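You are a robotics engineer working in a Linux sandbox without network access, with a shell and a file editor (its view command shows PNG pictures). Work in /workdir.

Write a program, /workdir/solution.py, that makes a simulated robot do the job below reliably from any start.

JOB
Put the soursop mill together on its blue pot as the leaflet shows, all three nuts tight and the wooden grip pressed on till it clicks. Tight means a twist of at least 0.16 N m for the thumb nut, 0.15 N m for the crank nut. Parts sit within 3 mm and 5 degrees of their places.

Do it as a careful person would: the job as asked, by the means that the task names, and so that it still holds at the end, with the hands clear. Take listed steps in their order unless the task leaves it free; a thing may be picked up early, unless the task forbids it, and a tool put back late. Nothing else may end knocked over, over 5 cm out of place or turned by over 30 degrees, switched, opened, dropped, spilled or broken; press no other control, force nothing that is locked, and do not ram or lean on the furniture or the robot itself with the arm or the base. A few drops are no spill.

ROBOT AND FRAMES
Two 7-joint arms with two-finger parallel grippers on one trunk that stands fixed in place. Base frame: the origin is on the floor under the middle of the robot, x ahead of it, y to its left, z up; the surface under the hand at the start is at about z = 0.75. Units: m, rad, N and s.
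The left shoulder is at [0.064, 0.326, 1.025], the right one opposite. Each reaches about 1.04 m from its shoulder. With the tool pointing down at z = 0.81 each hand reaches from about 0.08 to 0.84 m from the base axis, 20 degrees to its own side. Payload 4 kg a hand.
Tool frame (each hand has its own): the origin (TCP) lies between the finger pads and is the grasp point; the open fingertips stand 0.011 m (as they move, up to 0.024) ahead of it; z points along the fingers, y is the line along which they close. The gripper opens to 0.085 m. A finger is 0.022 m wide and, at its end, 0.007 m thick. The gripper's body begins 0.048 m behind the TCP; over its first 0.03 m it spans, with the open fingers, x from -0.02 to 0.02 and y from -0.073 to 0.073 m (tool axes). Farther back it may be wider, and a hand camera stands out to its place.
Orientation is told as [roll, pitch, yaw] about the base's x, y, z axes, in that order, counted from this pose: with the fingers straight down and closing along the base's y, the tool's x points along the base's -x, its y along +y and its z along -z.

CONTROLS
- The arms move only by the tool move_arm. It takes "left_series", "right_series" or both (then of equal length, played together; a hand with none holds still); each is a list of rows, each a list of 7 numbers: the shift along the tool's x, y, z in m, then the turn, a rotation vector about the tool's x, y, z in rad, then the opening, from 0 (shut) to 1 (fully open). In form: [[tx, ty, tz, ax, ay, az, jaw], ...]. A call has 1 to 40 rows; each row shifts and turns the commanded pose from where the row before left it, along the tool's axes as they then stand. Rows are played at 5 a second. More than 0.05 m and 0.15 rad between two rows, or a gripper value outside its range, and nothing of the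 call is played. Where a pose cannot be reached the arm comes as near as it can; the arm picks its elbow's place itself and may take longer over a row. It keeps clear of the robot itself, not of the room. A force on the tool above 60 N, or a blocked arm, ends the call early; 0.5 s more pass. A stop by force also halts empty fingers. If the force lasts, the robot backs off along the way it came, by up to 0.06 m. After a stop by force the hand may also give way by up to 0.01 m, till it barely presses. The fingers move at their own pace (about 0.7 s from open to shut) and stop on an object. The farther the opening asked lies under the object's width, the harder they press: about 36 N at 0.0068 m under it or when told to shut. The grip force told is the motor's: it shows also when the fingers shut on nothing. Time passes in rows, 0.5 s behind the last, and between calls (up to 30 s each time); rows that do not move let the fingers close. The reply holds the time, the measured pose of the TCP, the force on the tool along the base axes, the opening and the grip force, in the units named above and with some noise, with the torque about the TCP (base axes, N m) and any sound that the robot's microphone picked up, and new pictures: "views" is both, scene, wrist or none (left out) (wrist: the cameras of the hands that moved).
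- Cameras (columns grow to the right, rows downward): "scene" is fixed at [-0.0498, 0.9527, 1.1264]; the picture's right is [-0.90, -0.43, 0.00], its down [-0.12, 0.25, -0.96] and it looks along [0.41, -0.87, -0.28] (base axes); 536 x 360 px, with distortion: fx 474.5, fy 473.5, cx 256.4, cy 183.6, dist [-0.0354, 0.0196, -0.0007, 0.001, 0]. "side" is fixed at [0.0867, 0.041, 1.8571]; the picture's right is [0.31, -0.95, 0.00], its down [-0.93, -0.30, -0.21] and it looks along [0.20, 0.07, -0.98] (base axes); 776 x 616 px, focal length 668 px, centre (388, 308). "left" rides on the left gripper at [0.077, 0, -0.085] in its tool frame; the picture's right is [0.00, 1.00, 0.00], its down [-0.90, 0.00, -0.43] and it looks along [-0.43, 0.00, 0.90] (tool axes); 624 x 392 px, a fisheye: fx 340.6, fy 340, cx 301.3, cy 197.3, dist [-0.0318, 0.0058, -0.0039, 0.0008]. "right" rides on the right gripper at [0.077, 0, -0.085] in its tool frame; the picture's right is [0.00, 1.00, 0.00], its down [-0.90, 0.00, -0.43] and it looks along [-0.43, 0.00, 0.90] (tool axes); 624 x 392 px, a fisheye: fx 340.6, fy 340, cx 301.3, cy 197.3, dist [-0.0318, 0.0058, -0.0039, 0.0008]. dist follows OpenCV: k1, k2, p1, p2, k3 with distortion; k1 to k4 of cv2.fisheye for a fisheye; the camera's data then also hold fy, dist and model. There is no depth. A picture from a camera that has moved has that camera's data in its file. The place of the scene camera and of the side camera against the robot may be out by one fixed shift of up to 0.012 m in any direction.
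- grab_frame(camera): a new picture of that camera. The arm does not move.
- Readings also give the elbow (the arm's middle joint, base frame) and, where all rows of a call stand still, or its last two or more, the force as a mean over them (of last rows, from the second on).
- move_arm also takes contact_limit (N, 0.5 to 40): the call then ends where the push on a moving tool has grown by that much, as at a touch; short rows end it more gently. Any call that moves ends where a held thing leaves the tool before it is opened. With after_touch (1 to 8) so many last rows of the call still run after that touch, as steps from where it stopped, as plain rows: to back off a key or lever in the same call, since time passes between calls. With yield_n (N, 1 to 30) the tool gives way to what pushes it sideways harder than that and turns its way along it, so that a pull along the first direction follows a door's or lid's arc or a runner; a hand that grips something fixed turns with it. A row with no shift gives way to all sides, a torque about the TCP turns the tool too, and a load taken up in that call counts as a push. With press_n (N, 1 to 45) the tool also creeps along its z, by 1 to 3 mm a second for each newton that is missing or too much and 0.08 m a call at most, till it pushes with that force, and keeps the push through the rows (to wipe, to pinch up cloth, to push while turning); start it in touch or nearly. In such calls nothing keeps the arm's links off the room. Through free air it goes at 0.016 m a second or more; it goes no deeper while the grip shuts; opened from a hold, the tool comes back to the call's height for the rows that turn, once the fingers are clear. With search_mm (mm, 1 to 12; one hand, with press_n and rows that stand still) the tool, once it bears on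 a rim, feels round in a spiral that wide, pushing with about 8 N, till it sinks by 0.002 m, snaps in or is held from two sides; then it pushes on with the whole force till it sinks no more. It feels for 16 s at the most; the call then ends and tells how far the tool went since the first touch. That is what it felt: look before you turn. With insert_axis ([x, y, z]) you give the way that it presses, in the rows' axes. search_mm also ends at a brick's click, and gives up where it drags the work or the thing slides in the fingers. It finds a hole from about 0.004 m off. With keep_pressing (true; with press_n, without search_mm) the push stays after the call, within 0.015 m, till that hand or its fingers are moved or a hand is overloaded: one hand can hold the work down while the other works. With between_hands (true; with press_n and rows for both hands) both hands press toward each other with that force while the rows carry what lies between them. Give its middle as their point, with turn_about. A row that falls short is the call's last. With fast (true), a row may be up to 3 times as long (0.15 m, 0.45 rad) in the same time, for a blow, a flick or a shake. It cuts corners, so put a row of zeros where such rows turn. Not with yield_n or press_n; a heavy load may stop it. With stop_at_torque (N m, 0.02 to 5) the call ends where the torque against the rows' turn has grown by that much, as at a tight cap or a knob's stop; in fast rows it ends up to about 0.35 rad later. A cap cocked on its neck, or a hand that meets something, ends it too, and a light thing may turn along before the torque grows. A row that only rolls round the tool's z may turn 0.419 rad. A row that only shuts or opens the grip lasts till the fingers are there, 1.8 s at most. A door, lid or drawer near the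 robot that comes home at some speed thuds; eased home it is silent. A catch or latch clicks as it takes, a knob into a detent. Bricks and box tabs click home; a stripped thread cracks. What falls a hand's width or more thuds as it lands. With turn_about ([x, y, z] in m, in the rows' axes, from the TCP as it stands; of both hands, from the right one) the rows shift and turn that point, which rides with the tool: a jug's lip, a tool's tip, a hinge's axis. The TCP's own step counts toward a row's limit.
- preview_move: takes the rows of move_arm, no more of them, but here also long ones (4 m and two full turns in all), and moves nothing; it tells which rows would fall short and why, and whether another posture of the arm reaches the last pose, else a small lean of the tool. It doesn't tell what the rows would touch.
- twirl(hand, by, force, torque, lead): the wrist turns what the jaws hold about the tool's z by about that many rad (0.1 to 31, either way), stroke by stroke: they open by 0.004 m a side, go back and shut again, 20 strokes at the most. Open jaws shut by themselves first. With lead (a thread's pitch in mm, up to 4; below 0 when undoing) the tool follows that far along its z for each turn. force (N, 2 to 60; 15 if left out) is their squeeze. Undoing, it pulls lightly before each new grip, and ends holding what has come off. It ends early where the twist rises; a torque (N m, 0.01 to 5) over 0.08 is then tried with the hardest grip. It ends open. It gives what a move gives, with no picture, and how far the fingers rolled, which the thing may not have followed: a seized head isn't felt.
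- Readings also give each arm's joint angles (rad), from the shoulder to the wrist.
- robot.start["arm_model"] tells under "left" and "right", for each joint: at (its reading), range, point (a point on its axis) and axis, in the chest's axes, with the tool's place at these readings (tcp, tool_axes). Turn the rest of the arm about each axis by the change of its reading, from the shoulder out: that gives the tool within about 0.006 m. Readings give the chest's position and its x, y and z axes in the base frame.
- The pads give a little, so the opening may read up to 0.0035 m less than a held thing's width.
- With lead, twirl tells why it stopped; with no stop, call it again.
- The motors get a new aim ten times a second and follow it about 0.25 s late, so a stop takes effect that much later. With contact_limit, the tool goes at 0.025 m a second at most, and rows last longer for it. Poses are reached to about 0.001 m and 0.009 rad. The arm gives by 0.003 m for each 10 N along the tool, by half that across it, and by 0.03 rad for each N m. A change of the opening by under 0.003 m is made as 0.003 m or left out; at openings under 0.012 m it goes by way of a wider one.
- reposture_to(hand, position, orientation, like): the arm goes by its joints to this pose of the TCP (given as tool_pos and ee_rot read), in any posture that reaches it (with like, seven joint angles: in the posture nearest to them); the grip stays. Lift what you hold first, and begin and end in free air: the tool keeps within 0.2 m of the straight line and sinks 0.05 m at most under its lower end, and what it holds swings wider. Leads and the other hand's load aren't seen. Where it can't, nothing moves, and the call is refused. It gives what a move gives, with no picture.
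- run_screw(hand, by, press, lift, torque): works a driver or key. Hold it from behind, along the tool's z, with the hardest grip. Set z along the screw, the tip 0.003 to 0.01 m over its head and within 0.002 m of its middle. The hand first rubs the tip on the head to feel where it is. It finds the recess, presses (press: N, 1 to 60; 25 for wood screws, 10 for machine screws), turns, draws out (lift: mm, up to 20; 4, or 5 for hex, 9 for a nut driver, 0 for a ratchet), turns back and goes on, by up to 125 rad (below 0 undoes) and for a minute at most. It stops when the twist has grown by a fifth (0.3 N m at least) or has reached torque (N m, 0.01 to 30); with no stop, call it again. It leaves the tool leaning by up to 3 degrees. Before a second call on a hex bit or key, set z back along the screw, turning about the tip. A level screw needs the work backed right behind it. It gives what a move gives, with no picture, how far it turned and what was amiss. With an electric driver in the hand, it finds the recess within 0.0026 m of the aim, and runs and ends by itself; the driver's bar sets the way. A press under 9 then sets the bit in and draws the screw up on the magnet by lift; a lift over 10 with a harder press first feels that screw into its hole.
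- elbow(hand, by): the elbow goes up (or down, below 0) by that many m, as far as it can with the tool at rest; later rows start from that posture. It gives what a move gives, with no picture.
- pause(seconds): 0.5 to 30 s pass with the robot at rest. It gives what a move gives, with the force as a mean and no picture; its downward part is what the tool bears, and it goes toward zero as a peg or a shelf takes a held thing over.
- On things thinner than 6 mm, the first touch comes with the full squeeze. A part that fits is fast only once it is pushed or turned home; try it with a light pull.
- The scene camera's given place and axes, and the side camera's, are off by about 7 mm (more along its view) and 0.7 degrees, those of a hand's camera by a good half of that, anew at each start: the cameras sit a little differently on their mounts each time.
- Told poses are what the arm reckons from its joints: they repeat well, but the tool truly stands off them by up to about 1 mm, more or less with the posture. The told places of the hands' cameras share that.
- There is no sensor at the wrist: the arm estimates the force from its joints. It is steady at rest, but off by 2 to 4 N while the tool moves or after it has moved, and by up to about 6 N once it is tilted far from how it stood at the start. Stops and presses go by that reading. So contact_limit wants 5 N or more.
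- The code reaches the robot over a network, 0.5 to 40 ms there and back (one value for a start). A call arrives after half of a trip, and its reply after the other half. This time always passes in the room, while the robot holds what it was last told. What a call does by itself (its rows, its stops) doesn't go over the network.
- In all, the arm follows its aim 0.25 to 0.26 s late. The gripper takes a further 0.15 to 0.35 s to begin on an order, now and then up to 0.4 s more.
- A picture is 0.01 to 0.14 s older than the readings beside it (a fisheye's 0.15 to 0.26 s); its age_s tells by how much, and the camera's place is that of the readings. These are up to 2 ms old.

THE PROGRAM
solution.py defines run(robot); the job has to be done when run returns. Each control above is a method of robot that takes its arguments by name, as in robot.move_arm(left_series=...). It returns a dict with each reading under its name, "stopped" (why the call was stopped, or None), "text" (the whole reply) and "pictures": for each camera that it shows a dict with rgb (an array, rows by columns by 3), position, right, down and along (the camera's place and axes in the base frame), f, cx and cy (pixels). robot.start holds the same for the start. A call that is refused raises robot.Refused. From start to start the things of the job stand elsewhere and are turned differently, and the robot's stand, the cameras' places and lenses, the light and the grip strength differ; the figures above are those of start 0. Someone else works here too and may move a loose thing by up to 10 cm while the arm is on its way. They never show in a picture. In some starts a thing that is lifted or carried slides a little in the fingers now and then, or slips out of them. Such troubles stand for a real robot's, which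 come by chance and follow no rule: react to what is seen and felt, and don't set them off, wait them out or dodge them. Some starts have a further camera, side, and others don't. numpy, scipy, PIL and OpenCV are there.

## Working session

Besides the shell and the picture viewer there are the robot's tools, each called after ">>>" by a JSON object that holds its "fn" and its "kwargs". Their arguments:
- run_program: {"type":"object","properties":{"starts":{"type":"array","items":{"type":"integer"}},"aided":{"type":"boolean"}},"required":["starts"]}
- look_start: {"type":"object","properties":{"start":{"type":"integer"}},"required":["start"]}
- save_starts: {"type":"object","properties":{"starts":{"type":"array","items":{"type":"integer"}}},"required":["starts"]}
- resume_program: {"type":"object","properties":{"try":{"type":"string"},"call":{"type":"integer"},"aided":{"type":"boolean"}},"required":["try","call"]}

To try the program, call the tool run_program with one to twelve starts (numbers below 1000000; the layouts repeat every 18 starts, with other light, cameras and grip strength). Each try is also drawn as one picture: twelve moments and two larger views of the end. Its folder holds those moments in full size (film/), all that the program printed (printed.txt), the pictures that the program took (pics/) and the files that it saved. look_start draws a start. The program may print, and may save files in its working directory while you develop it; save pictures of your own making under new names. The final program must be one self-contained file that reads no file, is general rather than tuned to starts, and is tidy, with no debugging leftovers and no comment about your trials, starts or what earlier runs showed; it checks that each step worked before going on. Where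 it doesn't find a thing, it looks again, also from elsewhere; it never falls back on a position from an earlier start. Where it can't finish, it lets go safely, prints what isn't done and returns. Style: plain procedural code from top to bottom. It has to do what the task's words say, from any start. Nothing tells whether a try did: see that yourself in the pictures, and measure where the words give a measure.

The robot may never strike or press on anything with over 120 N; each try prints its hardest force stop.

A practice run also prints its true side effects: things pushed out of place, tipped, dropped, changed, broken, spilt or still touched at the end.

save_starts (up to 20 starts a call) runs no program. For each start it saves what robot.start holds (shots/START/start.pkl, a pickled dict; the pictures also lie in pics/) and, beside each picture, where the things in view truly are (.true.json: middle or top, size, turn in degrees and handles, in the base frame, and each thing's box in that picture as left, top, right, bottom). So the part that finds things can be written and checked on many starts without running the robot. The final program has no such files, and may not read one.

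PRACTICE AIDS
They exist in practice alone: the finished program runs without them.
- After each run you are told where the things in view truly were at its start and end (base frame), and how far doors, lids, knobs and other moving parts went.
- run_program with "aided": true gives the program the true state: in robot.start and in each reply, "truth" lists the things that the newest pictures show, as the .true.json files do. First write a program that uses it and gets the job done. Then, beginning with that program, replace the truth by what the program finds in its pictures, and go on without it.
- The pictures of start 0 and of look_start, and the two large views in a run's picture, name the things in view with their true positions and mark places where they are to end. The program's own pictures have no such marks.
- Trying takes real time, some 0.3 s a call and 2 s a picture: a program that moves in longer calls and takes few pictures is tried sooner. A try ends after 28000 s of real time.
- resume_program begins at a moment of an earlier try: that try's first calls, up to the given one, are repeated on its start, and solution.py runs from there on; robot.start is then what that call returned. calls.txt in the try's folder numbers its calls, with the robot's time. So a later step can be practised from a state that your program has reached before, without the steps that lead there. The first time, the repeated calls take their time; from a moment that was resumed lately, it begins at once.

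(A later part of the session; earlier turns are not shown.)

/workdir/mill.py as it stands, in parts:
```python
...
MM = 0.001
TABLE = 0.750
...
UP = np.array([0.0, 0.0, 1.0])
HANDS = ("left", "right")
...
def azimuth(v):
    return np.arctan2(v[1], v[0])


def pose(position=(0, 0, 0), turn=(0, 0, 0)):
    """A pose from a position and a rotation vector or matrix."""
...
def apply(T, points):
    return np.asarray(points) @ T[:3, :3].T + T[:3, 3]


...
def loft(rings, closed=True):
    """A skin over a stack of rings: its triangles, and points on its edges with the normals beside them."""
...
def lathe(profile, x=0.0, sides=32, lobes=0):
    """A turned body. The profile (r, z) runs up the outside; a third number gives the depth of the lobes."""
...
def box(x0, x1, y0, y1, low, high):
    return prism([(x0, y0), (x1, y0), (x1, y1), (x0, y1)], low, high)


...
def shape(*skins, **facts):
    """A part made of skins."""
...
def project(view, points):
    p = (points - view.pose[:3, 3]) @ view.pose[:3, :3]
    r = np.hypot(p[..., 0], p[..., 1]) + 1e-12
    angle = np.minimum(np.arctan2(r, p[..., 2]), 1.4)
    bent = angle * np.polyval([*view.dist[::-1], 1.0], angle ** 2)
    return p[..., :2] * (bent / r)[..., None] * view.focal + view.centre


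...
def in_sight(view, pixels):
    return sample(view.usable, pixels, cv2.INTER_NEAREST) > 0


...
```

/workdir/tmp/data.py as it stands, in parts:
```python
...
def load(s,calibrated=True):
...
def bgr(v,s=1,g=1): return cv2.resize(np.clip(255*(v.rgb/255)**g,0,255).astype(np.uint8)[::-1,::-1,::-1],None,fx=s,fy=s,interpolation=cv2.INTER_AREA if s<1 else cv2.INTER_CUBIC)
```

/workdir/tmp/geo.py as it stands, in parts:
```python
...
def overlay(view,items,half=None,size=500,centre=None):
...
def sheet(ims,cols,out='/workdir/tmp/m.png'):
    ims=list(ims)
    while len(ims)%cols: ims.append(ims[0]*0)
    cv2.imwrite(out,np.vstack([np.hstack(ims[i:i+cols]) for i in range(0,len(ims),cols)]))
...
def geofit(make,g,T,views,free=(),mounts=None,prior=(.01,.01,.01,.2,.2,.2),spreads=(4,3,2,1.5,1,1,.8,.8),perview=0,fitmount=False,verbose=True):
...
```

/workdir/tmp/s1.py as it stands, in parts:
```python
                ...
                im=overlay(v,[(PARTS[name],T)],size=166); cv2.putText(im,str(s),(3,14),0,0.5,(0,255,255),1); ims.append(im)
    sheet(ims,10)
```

View /workdir/tmp/m.png

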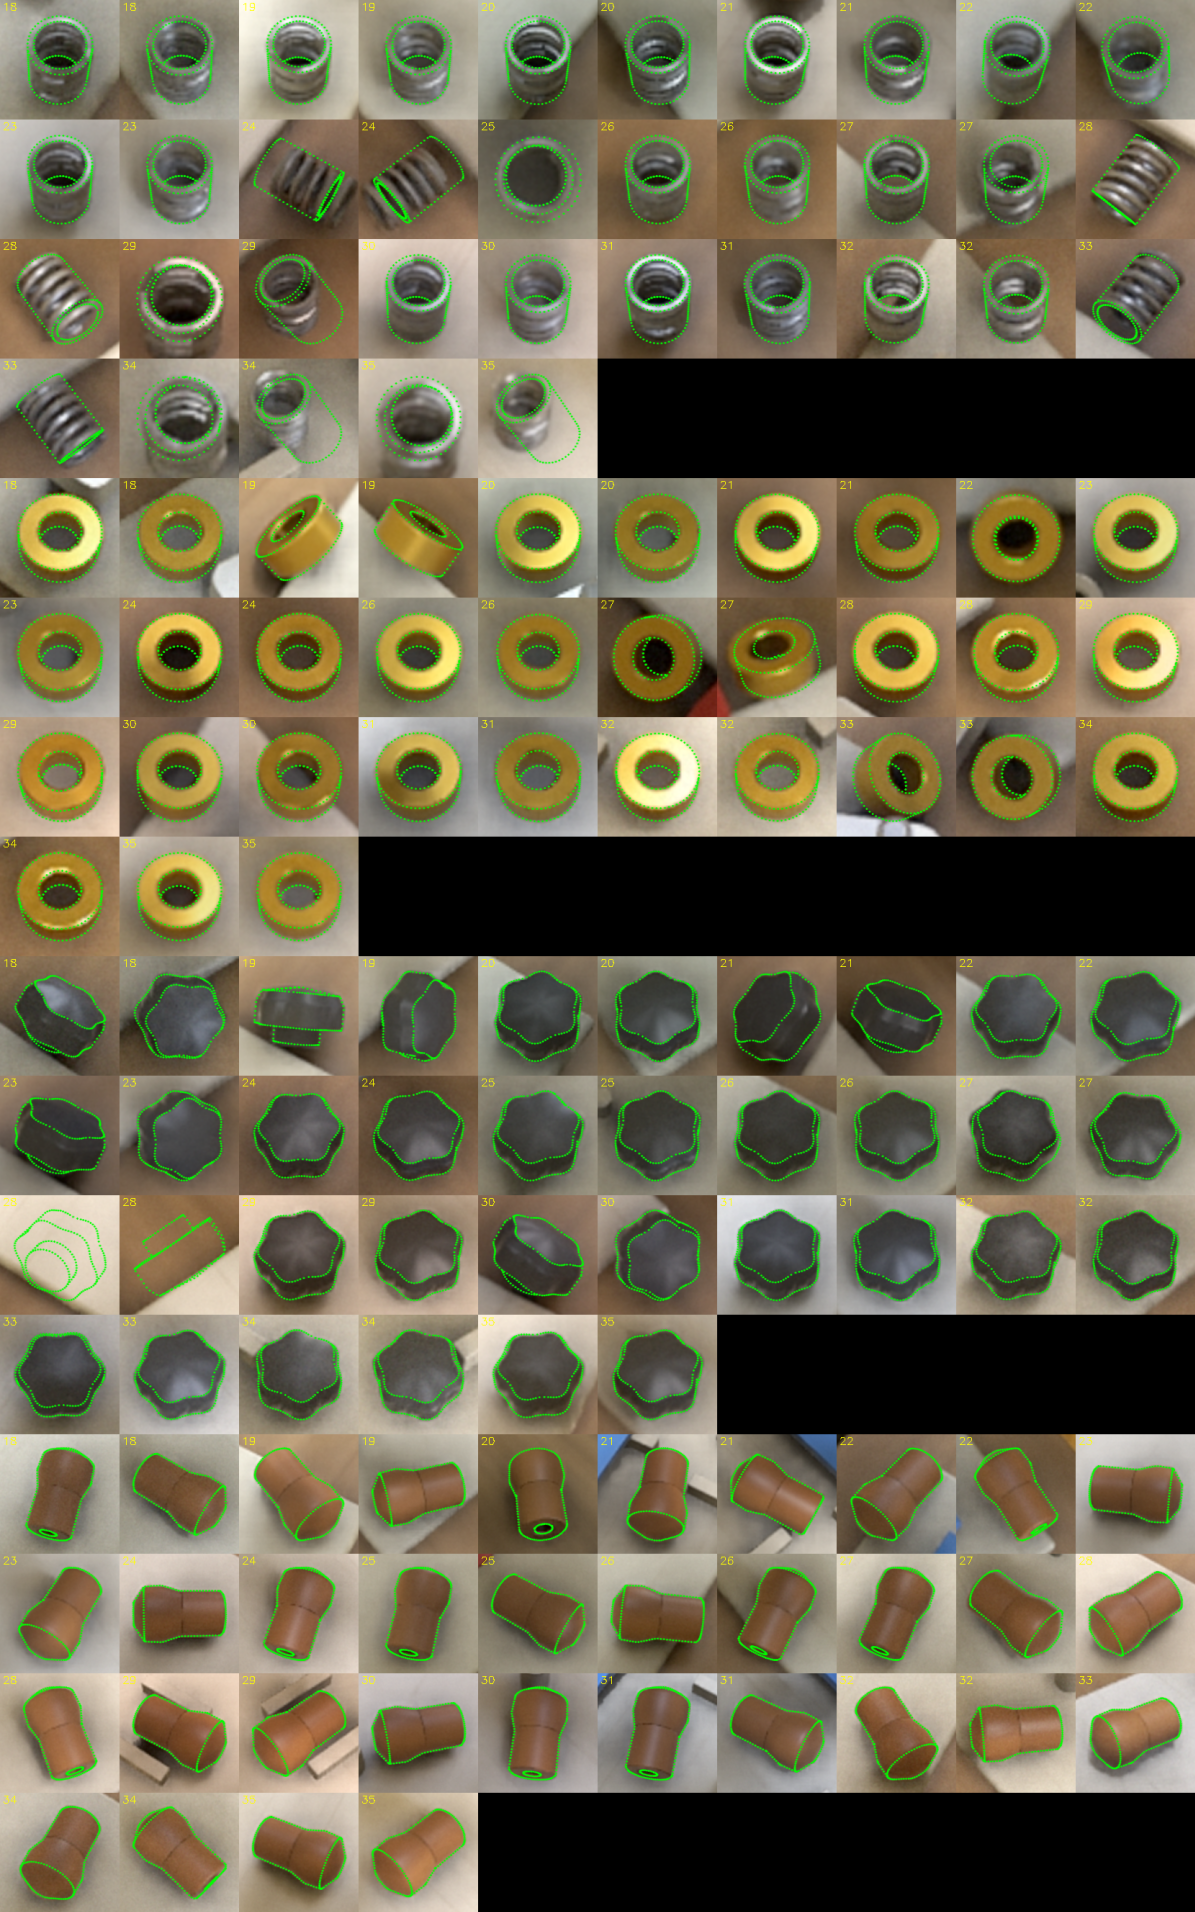

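```bash
cd /workdir/tmp && export OMP_NUM_THREADS=1 OPENBLAS_NUM_THREADS=1; sed -i "s/sheet(ims,10)/sheet(ims,10,'m_'+name+'.png')/; s/    print({n:len.*//" s1.py; python3 s1.py crank > o_a.txt & (python3 s1.py rotor; python3 s1.py sieve ) > o_b.txt; wait; cut -c1-130 o_a.txt o_b.txt;  python3 - <<'E'
import cv2,numpy as np
cv2.imwrite('m.png',cv2.resize(np.vstack([cv2.imread(f'm_{n}.png') for n in('crank','rotor')]),None,fx=0.9,fy=0.9,interpolation=cv2.INTER_AREA))
E
```

```text
18 2 m 0.55 k 0 c 0.46 tilt 13@3 yaw 84 true 0 82.0 d [-0.2  1.  -1.2] low 754.0 alt 0.52 tilt 165@-162 yaw 85 3.2s
19 2 m 0.62 k 5 c 0.36 tilt 90@84 yaw -6 true 90 -5.0 d [-0.4  0.4 -1. ] low 748.6 alt 0.37 tilt 109@85 yaw -6 3.1s
20 2 m 0.62 k 1 c 0.41 tilt 1@-36 yaw -121 true 0 -121.0 d [ 0.  -0.7 -0.1] low 757.7 alt 0.52 tilt 179@94 yaw -121 2.8s
21 2 m 0.50 k 0 c 0.43 tilt 10@-25 yaw -119 true 0 -119.0 d [-0.2  0.4  0.7] low 756.9 alt 0.48 tilt 177@-111 yaw -117 3.5s
22 2 m 0.57 k 8 c 0.42 tilt 13@12 yaw -79 true 0 -77.0 d [ 1.1 -0.2 -0.2] low 755.9 alt 0.55 tilt 166@-166 yaw -78 3.4s
23 2 m 0.50 k 4 c 0.38 tilt 31@-98 yaw -8 true 30 -8.0 d [ 0.3 -0.3 -1. ] low 757.1 alt 0.42 tilt 153@78 yaw 173 2.9s
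24 2 m 0.45 k 6 c 0.35 tilt 17@-91 yaw 1 true 0 0.0 d [ 0.5 -0.8  1.2] low 756.7 alt 0.44 tilt 164@90 yaw 1 3.4s
25 2 m 0.61 k 8 c 0.41 tilt 15@168 yaw 97 true 17 96.0 d [-0.5  0.4  0.3] low 750.8 alt 0.55 tilt 166@-14 yaw 97 3.2s
26 2 m 0.47 k 2 c 0.35 tilt 90@-66 yaw 24 true 90 23.0 d [ 0.8  0.5 -0.3] low 757.2 alt 0.33 tilt 152@-70 yaw 23 3.0s
27 2 m 0.66 k 7 c 0.38 tilt 10@68 yaw 53 true 10 56.0 d [ 0.7  0.3 -0.8] low 749.9 alt 0.59 tilt 170@-117 yaw 53 3.4s
28 2 m 0.50 k 0 c 0.45 tilt 152@-114 yaw -84 true 0 90.0 d [ -4.   -4.5 -23. ] low 744.9 alt 0.45 tilt 166@137 yaw 88 3.5s
29 2 m 0.40 k 4 c 0.30 tilt 38@179 yaw -91 true 36 -91.0 d [-0.7 -0.1  0.2] low 750.3 alt 0.35 tilt 79@178 yaw -90 2.4s
30 2 m 0.44 k 7 c 0.37 tilt 5@31 yaw 102 true 0 101.0 d [ 0.1  1.1 -0.9] low 755.6 alt 0.34 tilt 159@-124 yaw -76 3.2s
31 2 m 0.65 k 6 c 0.41 tilt 1@-17 yaw 63 true 0 63.0 d [-0.4  1.2 -0.1] low 757.8 alt 0.55 tilt 176@-177 yaw 63 3.2s
32 2 m 0.50 k 11 c 0.33 tilt 1@-52 yaw -172 true 0 -172.0 d [-0.5  0.6 -1. ] low 756.5 alt 0.42 tilt 168@-80 yaw -171 3.1s
33 2 m 0.56 k 10 c 0.36 tilt 2@-56 yaw 29 true 0 29.0 d [-0.2  0.1 -0.7] low 756.8 alt 0.47 tilt 176@-57 yaw 30 3.6s
34 2 m 0.67 k 7 c 0.32 tilt 86@-180 yaw -90 true 90 -90.0 d [-1.  -1.1  0.7] low 749.8 alt None 3.4s
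35 2 m 0.41 k 8 c 0.34 tilt 27@-57 yaw 30 true 25 31.0 d [ 0.5  0.3 -2.4] low 755.1 alt 0.37 tilt 153@113 yaw 31 4.2s
18 2 m 0.60 k 6 c 0.23 tilt 15@160 yaw 70 true 15 -111.0 d [-0.2  0.2 -0.3] low 758.2 alt 0.19 tilt 12@-109 yaw 72 1.5s
19 2 m 0.60 k 0 c 0.35 tilt 33@-27 yaw 47 true 32 -133.0 d [-0.8  0.9 -0.8] low 750.0 alt None 1.9s
20 2 m 0.57 k 0 c 0.27 tilt 37@25 yaw 107 true 36 107.0 d [1.2 0.4 0.8] low 751.0 alt 0.31 tilt 17@0 yaw 106 1.9s
21 2 m 0.60 k 1 c 0.36 tilt 0@48 yaw 172 true 0 171.0 d [0.  1.  1.2] low 759.2 alt None 1.6s
22 2 m 0.59 k 0 c 0.38 tilt 0@-45 yaw 11 true 0 12.0 d [ 0.2  0.4 -0.1] low 757.8 alt None 1.5s
23 2 m 0.55 k 4 c 0.24 tilt 29@-96 yaw -21 true 29 159.0 d [-0.7  0.5 -0.1] low 750.1 alt None 1.7s
24 2 m 0.64 k 4 c 0.29 tilt 0@15 yaw 86 true 0 85.0 d [-0.4  0.1  0.8] low 758.7 alt None 1.9s
25 1 m 0.54 k 0 c 0.35 tilt 14@159 yaw 70 true 15 69.0 d [-0.6 -0.1  0.5] low 758.8 alt None 0.9s
26 2 m 0.55 k 3 c 0.25 tilt 18@-88 yaw 178 true 18 -3.0 d [ 0.5  0.2 -0.6] low 749.9 alt None 1.4s
27 1 m 0.62 k 1 c 0.30 tilt 31@-108 yaw 150 true 28 -28.0 d [-0.4 -0.  -1.2] low 748.5 alt None 0.8s
28 2 m 0.59 k 4 c 0.22 tilt 26@-4 yaw 74 true 26 75.0 d [ 0.8  0.9 -0.2] low 750.5 alt None 1.5s
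29 2 m 0.61 k 0 c 0.30 tilt 15@-85 yaw 4 true 15 4.0 d [-0.4  1.5  0.1] low 758.6 alt 0.16 tilt 50@-96 yaw 87 1.7s
30 2 m 0.52 k 4 c 0.24 tilt 21@-176 yaw 73 true 21 -107.0 d [ 0.7  0.5 -0.3] low 750.8 alt None 1.6s
31 2 m 0.70 k 1 c 0.34 tilt 0@43 yaw 5 true 0 5.0 d [-0.4  1.7 -0.2] low 757.7 alt None 1.4s
32 2 m 0.61 k 0 c 0.30 tilt 0@91 yaw 127 true 0 127.0 d [ 0.1  1.  -0.1] low 757.7 alt None 1.3s
33 1 m 0.56 k 1 c 0.29 tilt 15@-6 yaw 82 true 15 82.0 d [ 0.2 -0.3 -0.4] low 750.1 alt 0.22 tilt 36@-71 yaw 70 0.9s
34 1 m 0.56 k 7 c 0.25 tilt 0@89 yaw 118 true 0 -62.0 d [-0.2  0.1  0.8] low 758.6 alt 0.17 tilt 42@-134 yaw 162 0.9s
35 2 m 0.60 k 1 c 0.35 tilt 0@60 yaw 6 true 0 -174.0 d [-0.2  0.3 -0.1] low 757.8 alt None 1.5s
18 2 m 0.60 k 6 c 0.40 tilt 1@-177 yaw -3 true 0 52.0 d [-0.2 -0.  -0.5] low 756.8 alt 0.36 tilt 22@49 yaw -6 0.9s
19 2 m 0.39 k 6 c 0.38 tilt 10@-171 yaw -5 true 0 -91.0 d [-1.2  0.  -4.4] low 745.7 alt 0.32 tilt 17@-26 yaw 5 0.8s
20 2 m 0.65 k 1 c 0.46 tilt 1@178 yaw -6 true 0 107.0 d [-0.4 -0.2 -0.2] low 757.4 alt None 0.5s
21 2 m 0.69 k 0 c 0.49 tilt 1@-180 yaw -1 true 0 -159.0 d [-0.5  0.  -0.6] low 757.2 alt 0.32 tilt 24@-58 yaw 3 0.5s
22 2 m 0.40 k 1 c 0.40 tilt 7@77 yaw -4 true 0 -22.0 d [-1.9  1.4 -5.5] low 746.7 alt 0.31 tilt 20@-180 yaw 10 0.5s
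23 2 m 0.63 k 0 c 0.47 tilt 1@168 yaw 0 true 0 23.0 d [ 0.1  0.6 -0.4] low 757.1 alt 0.40 tilt 18@49 yaw -9 0.7s
24 2 m 0.43 k 0 c 0.46 tilt 9@175 yaw 0 true 0 -88.0 d [-1.9 -0.3 -4.8] low 745.8 alt 0.38 tilt 12@44 yaw -4 0.7s
25 2 m 0.52 k 6 c 0.39 tilt 1@-177 yaw 6 true 0 -160.0 d [-2.1  0.9  0.2] low 757.6 alt 0.29 tilt 18@-79 yaw 4 0.5s
26 2 m 0.59 k 2 c 0.43 tilt 6@-120 yaw 1 true 5 135.0 d [ 0.1 -0.3 -0.9] low 749.5 alt 0.30 tilt 20@76 yaw 4 0.6s
27 2 m 0.62 k 0 c 0.48 tilt 1@179 yaw -0 true 0 -16.0 d [-0.6 -0.2 -0.7] low 756.9 alt 0.36 tilt 20@107 yaw 1 0.7s
28 2 m 0.63 k 0 c 0.49 tilt 1@-173 yaw 2 true 0 92.0 d [-0.4 -0.1 -0.3] low 757.7 alt 0.42 tilt 21@17 yaw 2 0.6s
29 2 m 0.48 k 4 c 0.42 tilt 8@-139 yaw -4 true 0 -88.0 d [-0.6 -1.2 -4.2] low 747.7 alt 0.38 tilt 22@111 yaw -5 0.6s
30 2 m 0.62 k 6 c 0.41 tilt 1@172 yaw -3 true 0 43.0 d [-0.2  0.6 -0.1] low 757.5 alt 0.33 tilt 20@124 yaw 3 0.6s
31 2 m 0.41 k 3 c 0.36 tilt 10@163 yaw -5 true 0 -87.0 d [-1.   0.8 -5. ] low 744.5 alt 0.34 tilt 16@36 yaw -1 0.8s
32 2 m 0.60 k 3 c 0.44 tilt 1@-179 yaw -7 true 0 154.0 d [-1.6  0.1  0.7] low 758.1 alt 0.38 tilt 20@-62 yaw -2 0.8s
33 2 m 0.68 k 3 c 0.43 tilt 9@-91 yaw -3 true 9 110.0 d [-0.2 -0.3 -0.8] low 748.8 alt 0.38 tilt 16@23 yaw -3 0.8s
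34 2 m 0.39 k 6 c 0.37 tilt 11@-174 yaw 0 true 0 -90.0 d [-0.9 -0.2 -4.8] low 744.4 alt 0.34 tilt 26@99 yaw 1 0.7s
35 2 m 0.65 k 6 c 0.41 tilt 1@179 yaw -4 true 0 130.0 d [-0.6  0.4 -1. ] low 757.0 alt 0.33 tilt 18@93 yaw -2 0.8s
```

View /workdir/tmp/m.png

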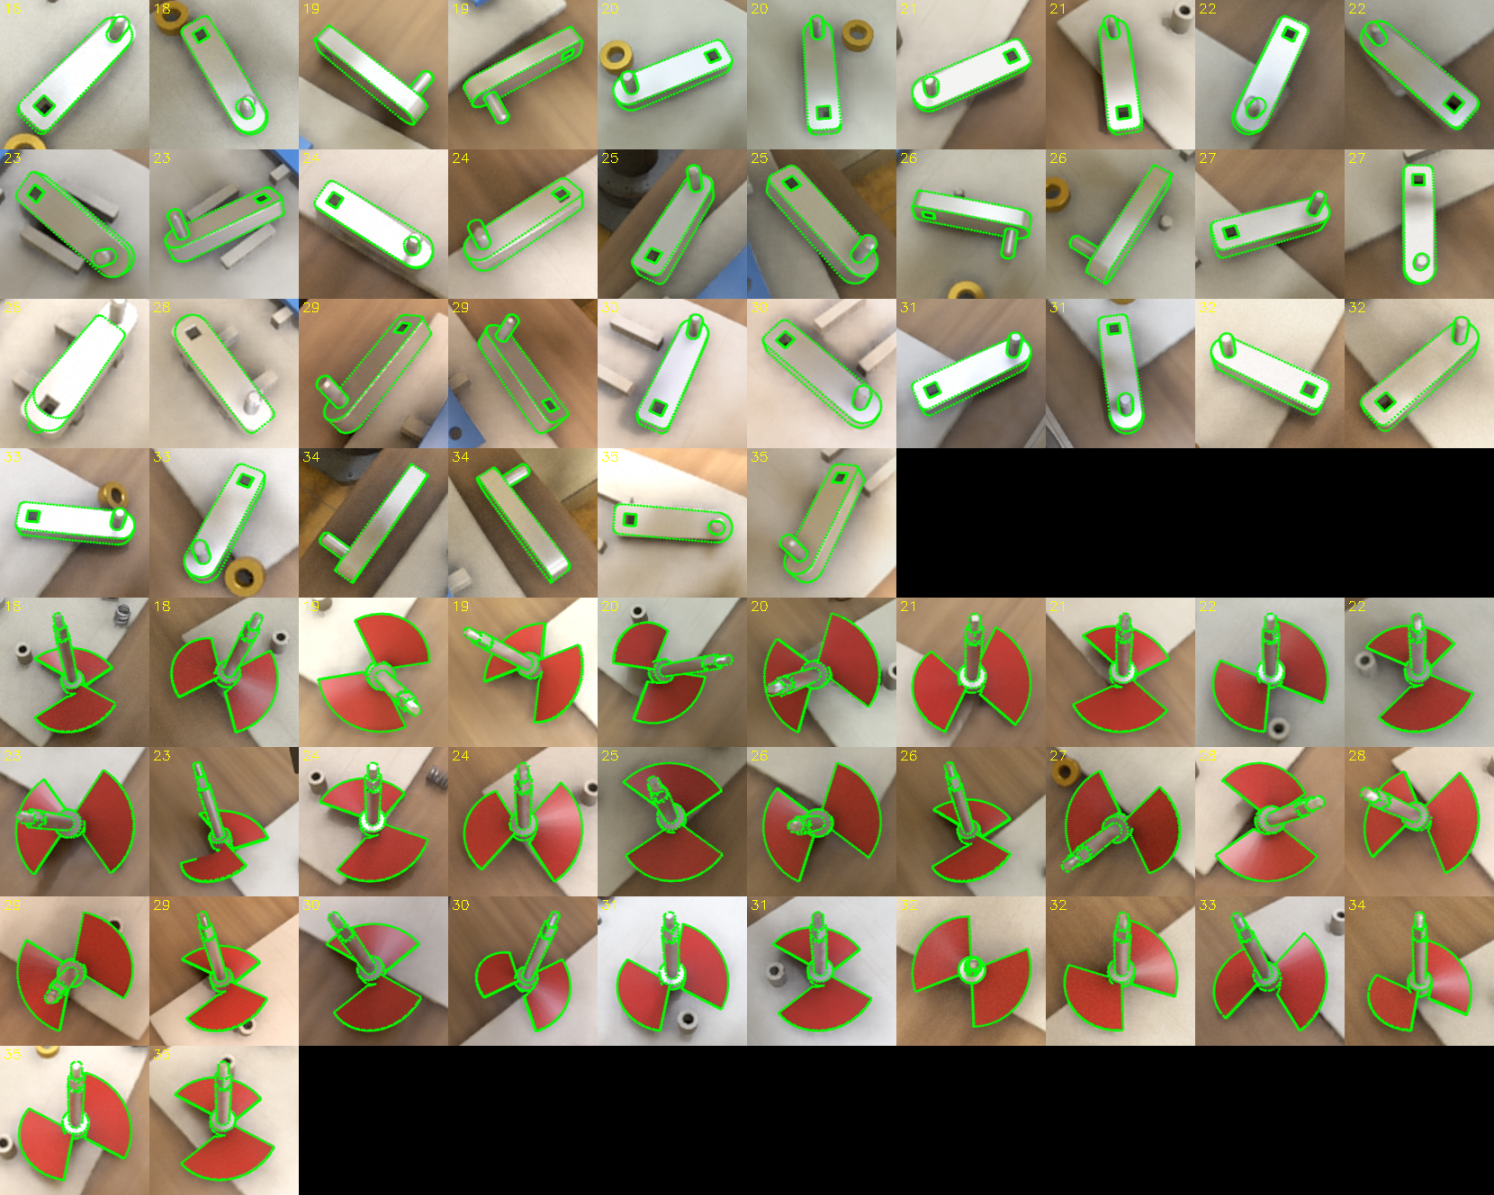

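```bash
cd /workdir/tmp && python3 - <<'E'
from data import *
ims=[]
def crop(v,c,h,size=375):
    p=project(v,np.array(c)); s=size/(2*h); A=np.array([[-s,0,size/2+s*p[0]],[0,-s,size/2+s*p[1]]])
    return cv2.warpAffine(v.rgb.astype(np.uint8)[:,:,::-1].copy(),A,(size,size),flags=cv2.INTER_CUBIC)
for s in (28,33):
    d=load(s); c=[t for t in d.truth if t['name']=='coil spring'][0]['centre']
    ims+=[crop(v,c,36) for v in d.close if v.of=='spring']
d=load(32); b=[t for t in d.truth if 'board' in t['name'] and t['centre'][1]<0][0]; print(b)
ims+=[cv2.resize(bgr(v),(750,471))[48:423,k*375:(k+1)*375] for v in d.close if v.of in('bar',) for k in (0,1)]
d=load(31); ims+=[cv2.resize(bgr(v),(750,471))[48:423,k*375:(k+1)*375] for v in d.cal['left'][1:3] for k in (0,1)]
sheet(ims,4)
E
```

```text
{'name': 'soursop mill parts board', 'centre': [0.492, -0.284, 0.764], 'size': [0.27, 0.31, 0.029], 'yaw': -85.0, 'tilt': 0, 'foot_top_z': [0.75, 0.779]}
```

View /workdir/tmp/m.png

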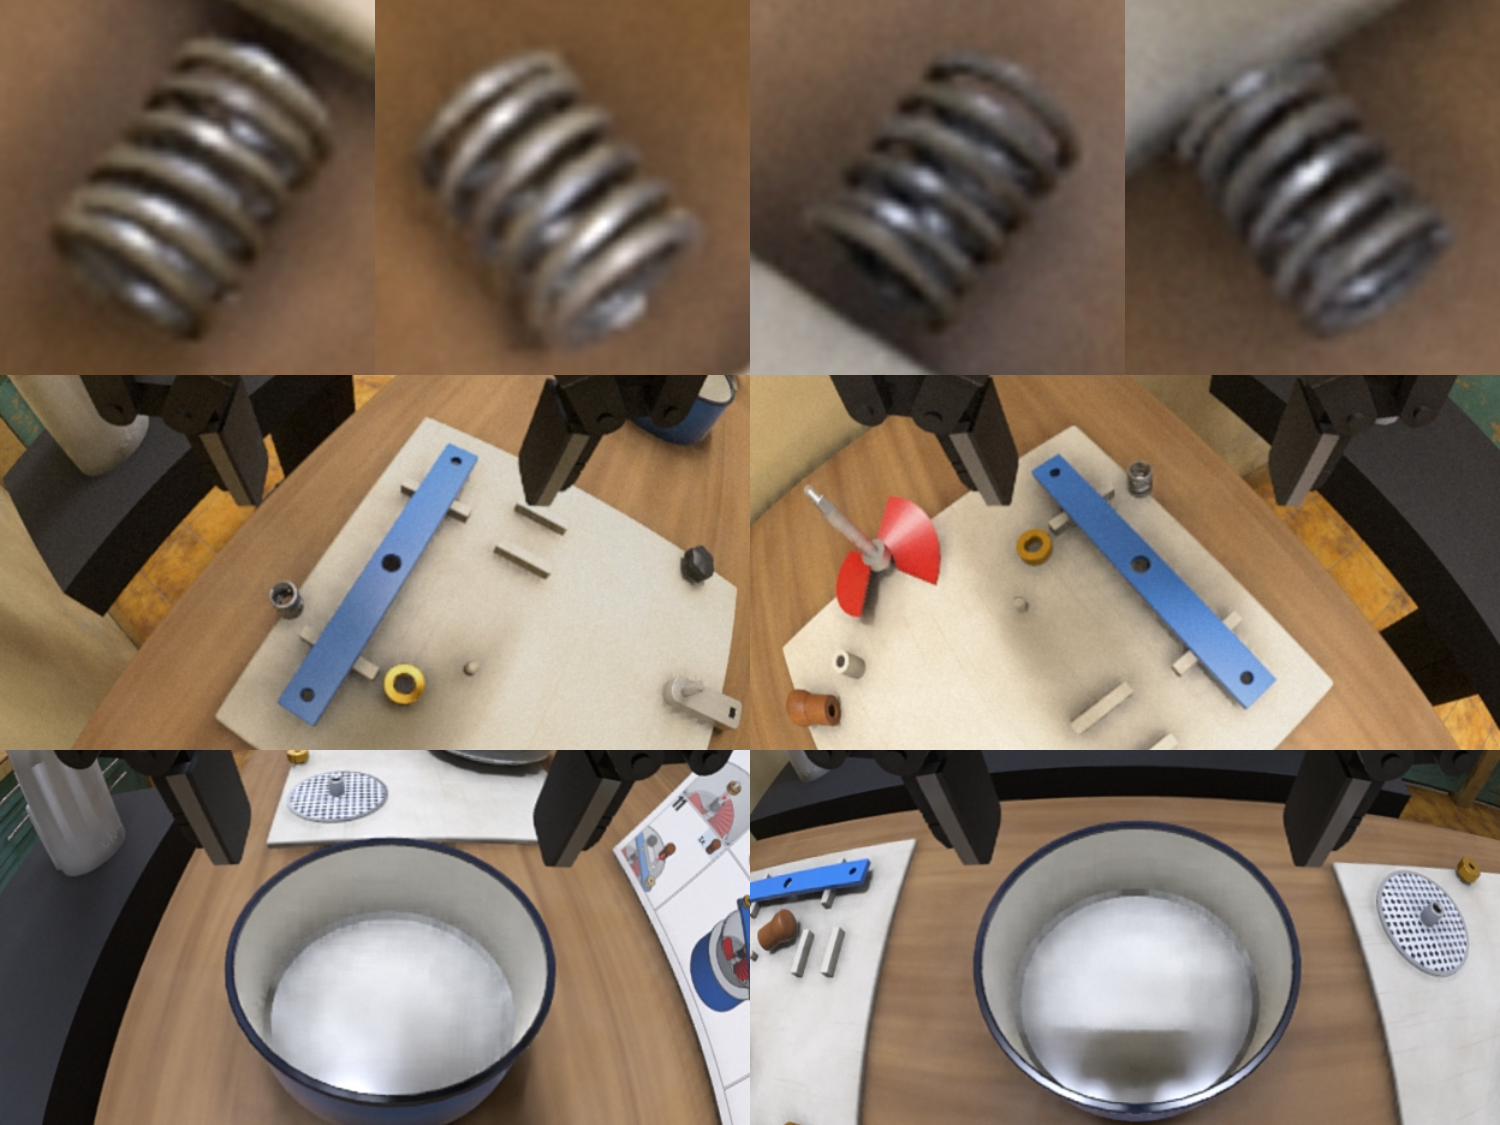

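```bash
cd /workdir/tmp && export OMP_NUM_THREADS=1 OPENBLAS_NUM_THREADS=1; cat > g7.py <<'E'
from data import *
def mk(L=155,W=135,H=8,tx=85,ty=-72,tr=7,ti=4,th=29,px=-41,py=-32,pr=4,ph=22,sx=-39,s1=90,s2=50,sl=20,sw=4,sh=18,bx=-110,b1=60,b2=-60,bl=25,bw=4,bh=18):
    sk=[box(-L,L,-W,W,0,H)]
    t=lathe([(tr,H),(tr,th),(ti,th),(ti,H)],tx,16); p=lathe([(pr,H),(pr,ph),(0,ph)],px,16)
    for s,y in((t,ty),(p,py)):
        s['points']=s['points']+[0,y*MM,0]; s['triangles']=s['triangles']+[0,y*MM,0]; s['weights']=s['weights']*6; sk.append(s)
    for y in(s1,s2): s=box(sx-sl,sx+sl,y-sw,y+sw,H,sh); s['weights']=s['weights']*3; sk.append(s)
    for y in(b1,b2): s=box(bx-bl,bx+bl,y-bw,y+bw,H,bh); s['weights']=s['weights']*3; sk.append(s)
    return shape(*sk)
import inspect as I
g0={k:float(v.default) for k,v in I.signature(mk).parameters.items()}
for s in (32,20,22,31):
    d=load(s); b=[t for t in d.truth if 'board' in t['name'] and t['centre'][1]<0][0]
    T=pose([*b['centre'][:2],TABLE],UP*np.radians(b['yaw']+90)); V=[v for v in d.close if v.hand=='right']
    g,T,M,acc=geofit(mk,g0,T,V,[k for k in g0 if k not in 'H'],prior=(.01,.01,.001,.002,.002,.05),spreads=(8,6,5,4,3,2,2,1.5,1,1),perview=0.5,verbose=False)
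    print(s,T[:3,3]*1000,b['centre'],{k:round(float(x),1) for k,x in g.items()}); g0=g
sheet([overlay(v,[(mk(**g),T)],half=200,size=500,centre=v.centre) for v in V[:12:2]],3)
E
python3 g7.py
```

```text
32 [ 492.058 -284.049  747.726] [0.492, -0.284, 0.764] {'L': 153.8, 'W': 134.1, 'H': 8.0, 'tx': 84.8, 'ty': -69.7, 'tr': 4.3, 'ti': 4.0, 'th': 28.7, 'px': -40.3, 'py': -29.9, 'pr': 3.9, 'ph': 9.6, 'sx': -40.2, 's1': 84.6, 's2': 46.5, 'sl': 19.7, 'sw': -0.0, 'sh': 17.4, 'bx': -110.1, 'b1': 60.3, 'b2': -59.8, 'bl': 24.6, 'bw': 3.8, 'bh': 17.6}
20 [ 525.305 -262.425  749.206] [0.525, -0.262, 0.764] {'L': 153.4, 'W': 133.7, 'H': 8.0, 'tx': 84.9, 'ty': -69.2, 'tr': 4.2, 'ti': 4.2, 'th': 29.4, 'px': -40.4, 'py': -29.9, 'pr': 4.2, 'ph': 8.6, 'sx': -40.3, 's1': 84.4, 's2': 46.4, 'sl': 19.7, 'sw': -0.0, 'sh': 17.5, 'bx': -110.1, 'b1': 60.2, 'b2': -59.8, 'bl': 24.7, 'bw': 3.7, 'bh': 17.4}
22 [ 423.622 -259.614  748.569] [0.424, -0.259, 0.764] {'L': 153.6, 'W': 134.0, 'H': 8.0, 'tx': 84.5, 'ty': -69.8, 'tr': 3.9, 'ti': 3.9, 'th': 28.5, 'px': -40.4, 'py': -30.0, 'pr': 3.6, 'ph': 7.8, 'sx': -40.2, 's1': 84.5, 's2': 46.4, 'sl': 19.7, 'sw': -0.1, 'sh': 17.3, 'bx': -110.2, 'b1': 60.2, 'b2': -59.7, 'bl': 24.4, 'bw': 3.8, 'bh': 17.4}
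31 [ 430.069 -184.345  748.935] [0.431, -0.185, 0.764] {'L': 153.7, 'W': 133.9, 'H': 8.0, 'tx': 86.1, 'ty': -68.6, 'tr': 6.2, 'ti': 5.8, 'th': 27.9, 'px': -40.4, 'py': -29.8, 'pr': 3.9, 'ph': 8.0, 'sx': -40.1, 's1': 84.6, 's2': 46.6, 'sl': 19.8, 'sw': -0.1, 'sh': 17.3, 'bx': -106.0, 'b1': 60.2, 'b2': -59.9, 'bl': 20.5, 'bw': 3.7, 'bh': 17.7}
```

View /workdir/tmp/m.png

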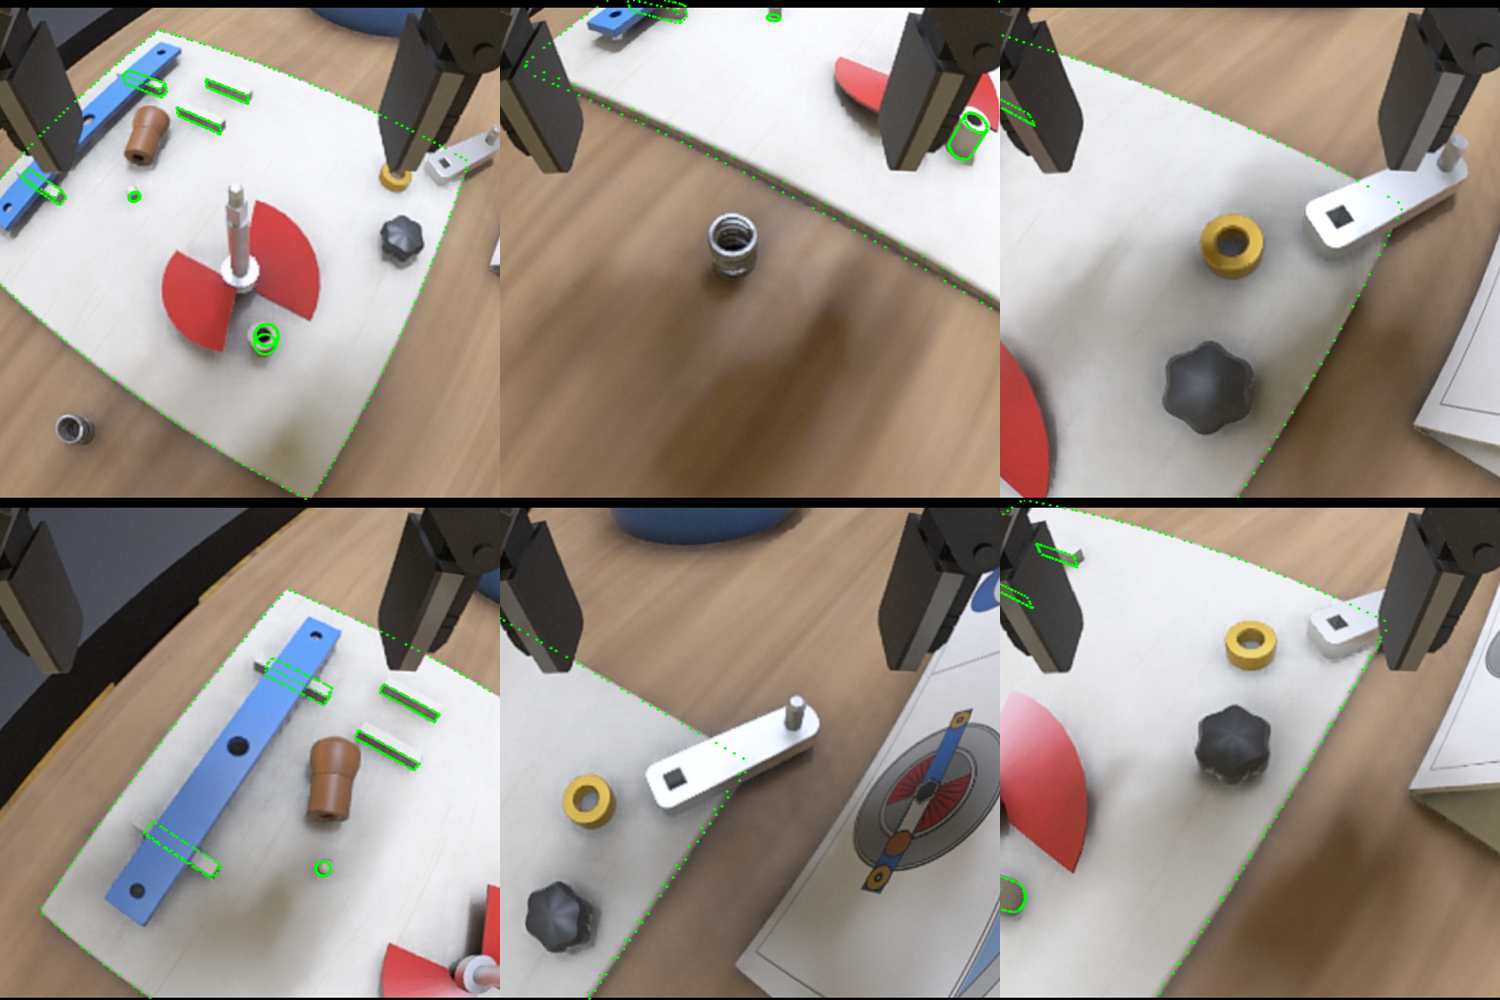

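```bash
cd /workdir/tmp && export OMP_NUM_THREADS=1 OPENBLAS_NUM_THREADS=1; sed -i 's/L=155,W=135,H=8,tx=85,ty=-72/L=154,W=134,H=8,tx=85,ty=-70/; s/px=-41,py=-32,pr=4,ph=22,sx=-39,s1=90/px=-40,py=-30,pr=3.5,ph=20,sx=-40,s1=88/; s/spreads=(8,6,5,4,3,2,2,1.5,1,1)/spreads=(2.5,2,2,1.5,1.5,1,1)/; s/; g0=g$//; /^sheet/d' g7.py; cat >> g7.py <<'E'
ims=[overlay(v,[(mk(**g),T)],half=40,size=375,centre=project(v,apply(T,[-.04,-.03,.015]))) for v in V if in_sight(v,project(v,apply(T,[[-.04,-.03,.015]])))[0]][:4]
def lf(W=210,x0=-96,x1=90,H=265,x2=96):
    return shape(loft([[(x,y,z) for y in np.linspace(W,-W,15)] for x,z in np.linspace((x0,0),(x1,H),12)],closed=False))
for s in (26,31,21,28):
    d=load(s); b=[t for t in d.truth if 'leaflet' in t['name']][0]
    T=pose([*b['centre'][:2],TABLE],UP*np.radians(b['yaw']+90)); V=[v for h in HANDS for v in d.survey[h]]
    g,T,M,acc=geofit(lf,dict(W=210.,x0=-96.,x1=90.,H=265.),T,V,['W','x0','x1'],prior=(.00001,.01,.0001,.0002,.0002,.05),spreads=(8,6,5,4,3,2,2,1.5,1,1),verbose=False)
    print(s,T[:3,3]*1000,b['centre'],b['yaw']+90,np.degrees(azimuth(T[:3,0])),g)
    if s in(26,31): ims+=[overlay(v,[(lf(**g),T)],half=200,size=375,centre=v.centre+[0,-100]) for v in (V[1],V[3],V[6],V[7])]
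sheet(ims,4)
E
python3 g7.py
```

```text
32 [ 492.055 -284.029  748.068] [0.492, -0.284, 0.764] {'L': 153.8, 'W': 134.0, 'H': 8.0, 'tx': 84.7, 'ty': -69.7, 'tr': 7.8, 'ti': 4.1, 'th': 28.5, 'px': -40.2, 'py': -29.8, 'pr': 3.9, 'ph': 16.5, 'sx': -40.2, 's1': 88.2, 's2': 50.1, 'sl': 19.5, 'sw': 3.7, 'sh': 17.3, 'bx': -110.1, 'b1': 60.2, 'b2': -59.8, 'bl': 24.6, 'bw': 3.8, 'bh': 17.6}
20 [ 525.19  -262.249  749.388] [0.525, -0.262, 0.764] {'L': 153.3, 'W': 133.7, 'H': 8.0, 'tx': 85.0, 'ty': -69.8, 'tr': 7.9, 'ti': 4.1, 'th': 28.3, 'px': -40.0, 'py': -30.2, 'pr': 4.0, 'ph': 16.4, 'sx': -40.0, 's1': 87.8, 's2': 49.9, 'sl': 19.6, 'sw': 3.6, 'sh': 17.4, 'bx': -110.2, 'b1': 59.9, 'b2': -60.1, 'bl': 25.1, 'bw': 3.7, 'bh': 17.7}
22 [ 423.602 -259.531  748.792] [0.424, -0.259, 0.764] {'L': 153.6, 'W': 133.9, 'H': 8.0, 'tx': 84.5, 'ty': -69.8, 'tr': 8.0, 'ti': 3.9, 'th': 28.3, 'px': -40.3, 'py': -29.9, 'pr': 3.8, 'ph': 16.1, 'sx': -40.2, 's1': 88.1, 's2': 50.2, 'sl': 19.6, 'sw': 3.8, 'sh': 17.1, 'bx': -110.0, 'b1': 60.2, 'b2': -59.7, 'bl': 24.5, 'bw': 3.9, 'bh': 17.3}
31 [ 430.077 -184.379  748.987] [0.431, -0.185, 0.764] {'L': 153.8, 'W': 133.8, 'H': 8.0, 'tx': 84.8, 'ty': -69.7, 'tr': 7.8, 'ti': 4.0, 'th': 28.7, 'px': -40.3, 'py': -29.7, 'pr': 4.0, 'ph': 16.4, 'sx': -40.4, 's1': 88.3, 's2': 50.2, 'sl': 19.6, 'sw': 3.5, 'sh': 17.2, 'bx': -110.3, 'b1': 60.3, 'b2': -59.7, 'bl': 24.7, 'bw': 3.6, 'bh': 17.5}
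26 [801.957   2.64  751.893] [0.802, 0.001, 0.883] -1.0 -0.4206196312483924 {'W': np.float64(210.50391087356968), 'x0': np.float64(-97.10406922316552), 'x1': np.float64(54.79937812565776), 'H': 265.0}
31 [719.923  91.026 752.458] [0.72, 0.091, 0.883] 0.0 -0.40291699014667076 {'W': np.float64(209.76690918362334), 'x0': np.float64(-98.0560353184076), 'x1': np.float64(55.311792950562555), 'H': 265.0}
21 [797.029 124.139 750.029] [0.797, 0.12, 0.883] 4.0 4.748131724636087 {'W': np.float64(210.11429876423742), 'x0': np.float64(-99.48151451061744), 'x1': np.float64(56.593286917576705), 'H': 265.0}
28 [742.926   7.044 752.401] [0.743, 0.007, 0.883] 0.0 -0.48498514449587216 {'W': np.float64(210.58218611229273), 'x0': np.float64(-97.32548040498168), 'x1': np.float64(58.04995706219852), 'H': 265.0}/workdir/tmp/geo.py:42: RuntimeWarning: invalid value encountered in scalar divide
  w=w*400; H+=A.T@(A*w[:,None]); b+=A.T@(w*o); rs.append((np.sqrt((w*o*o).sum()/w.sum()),w.sum()/400))
```

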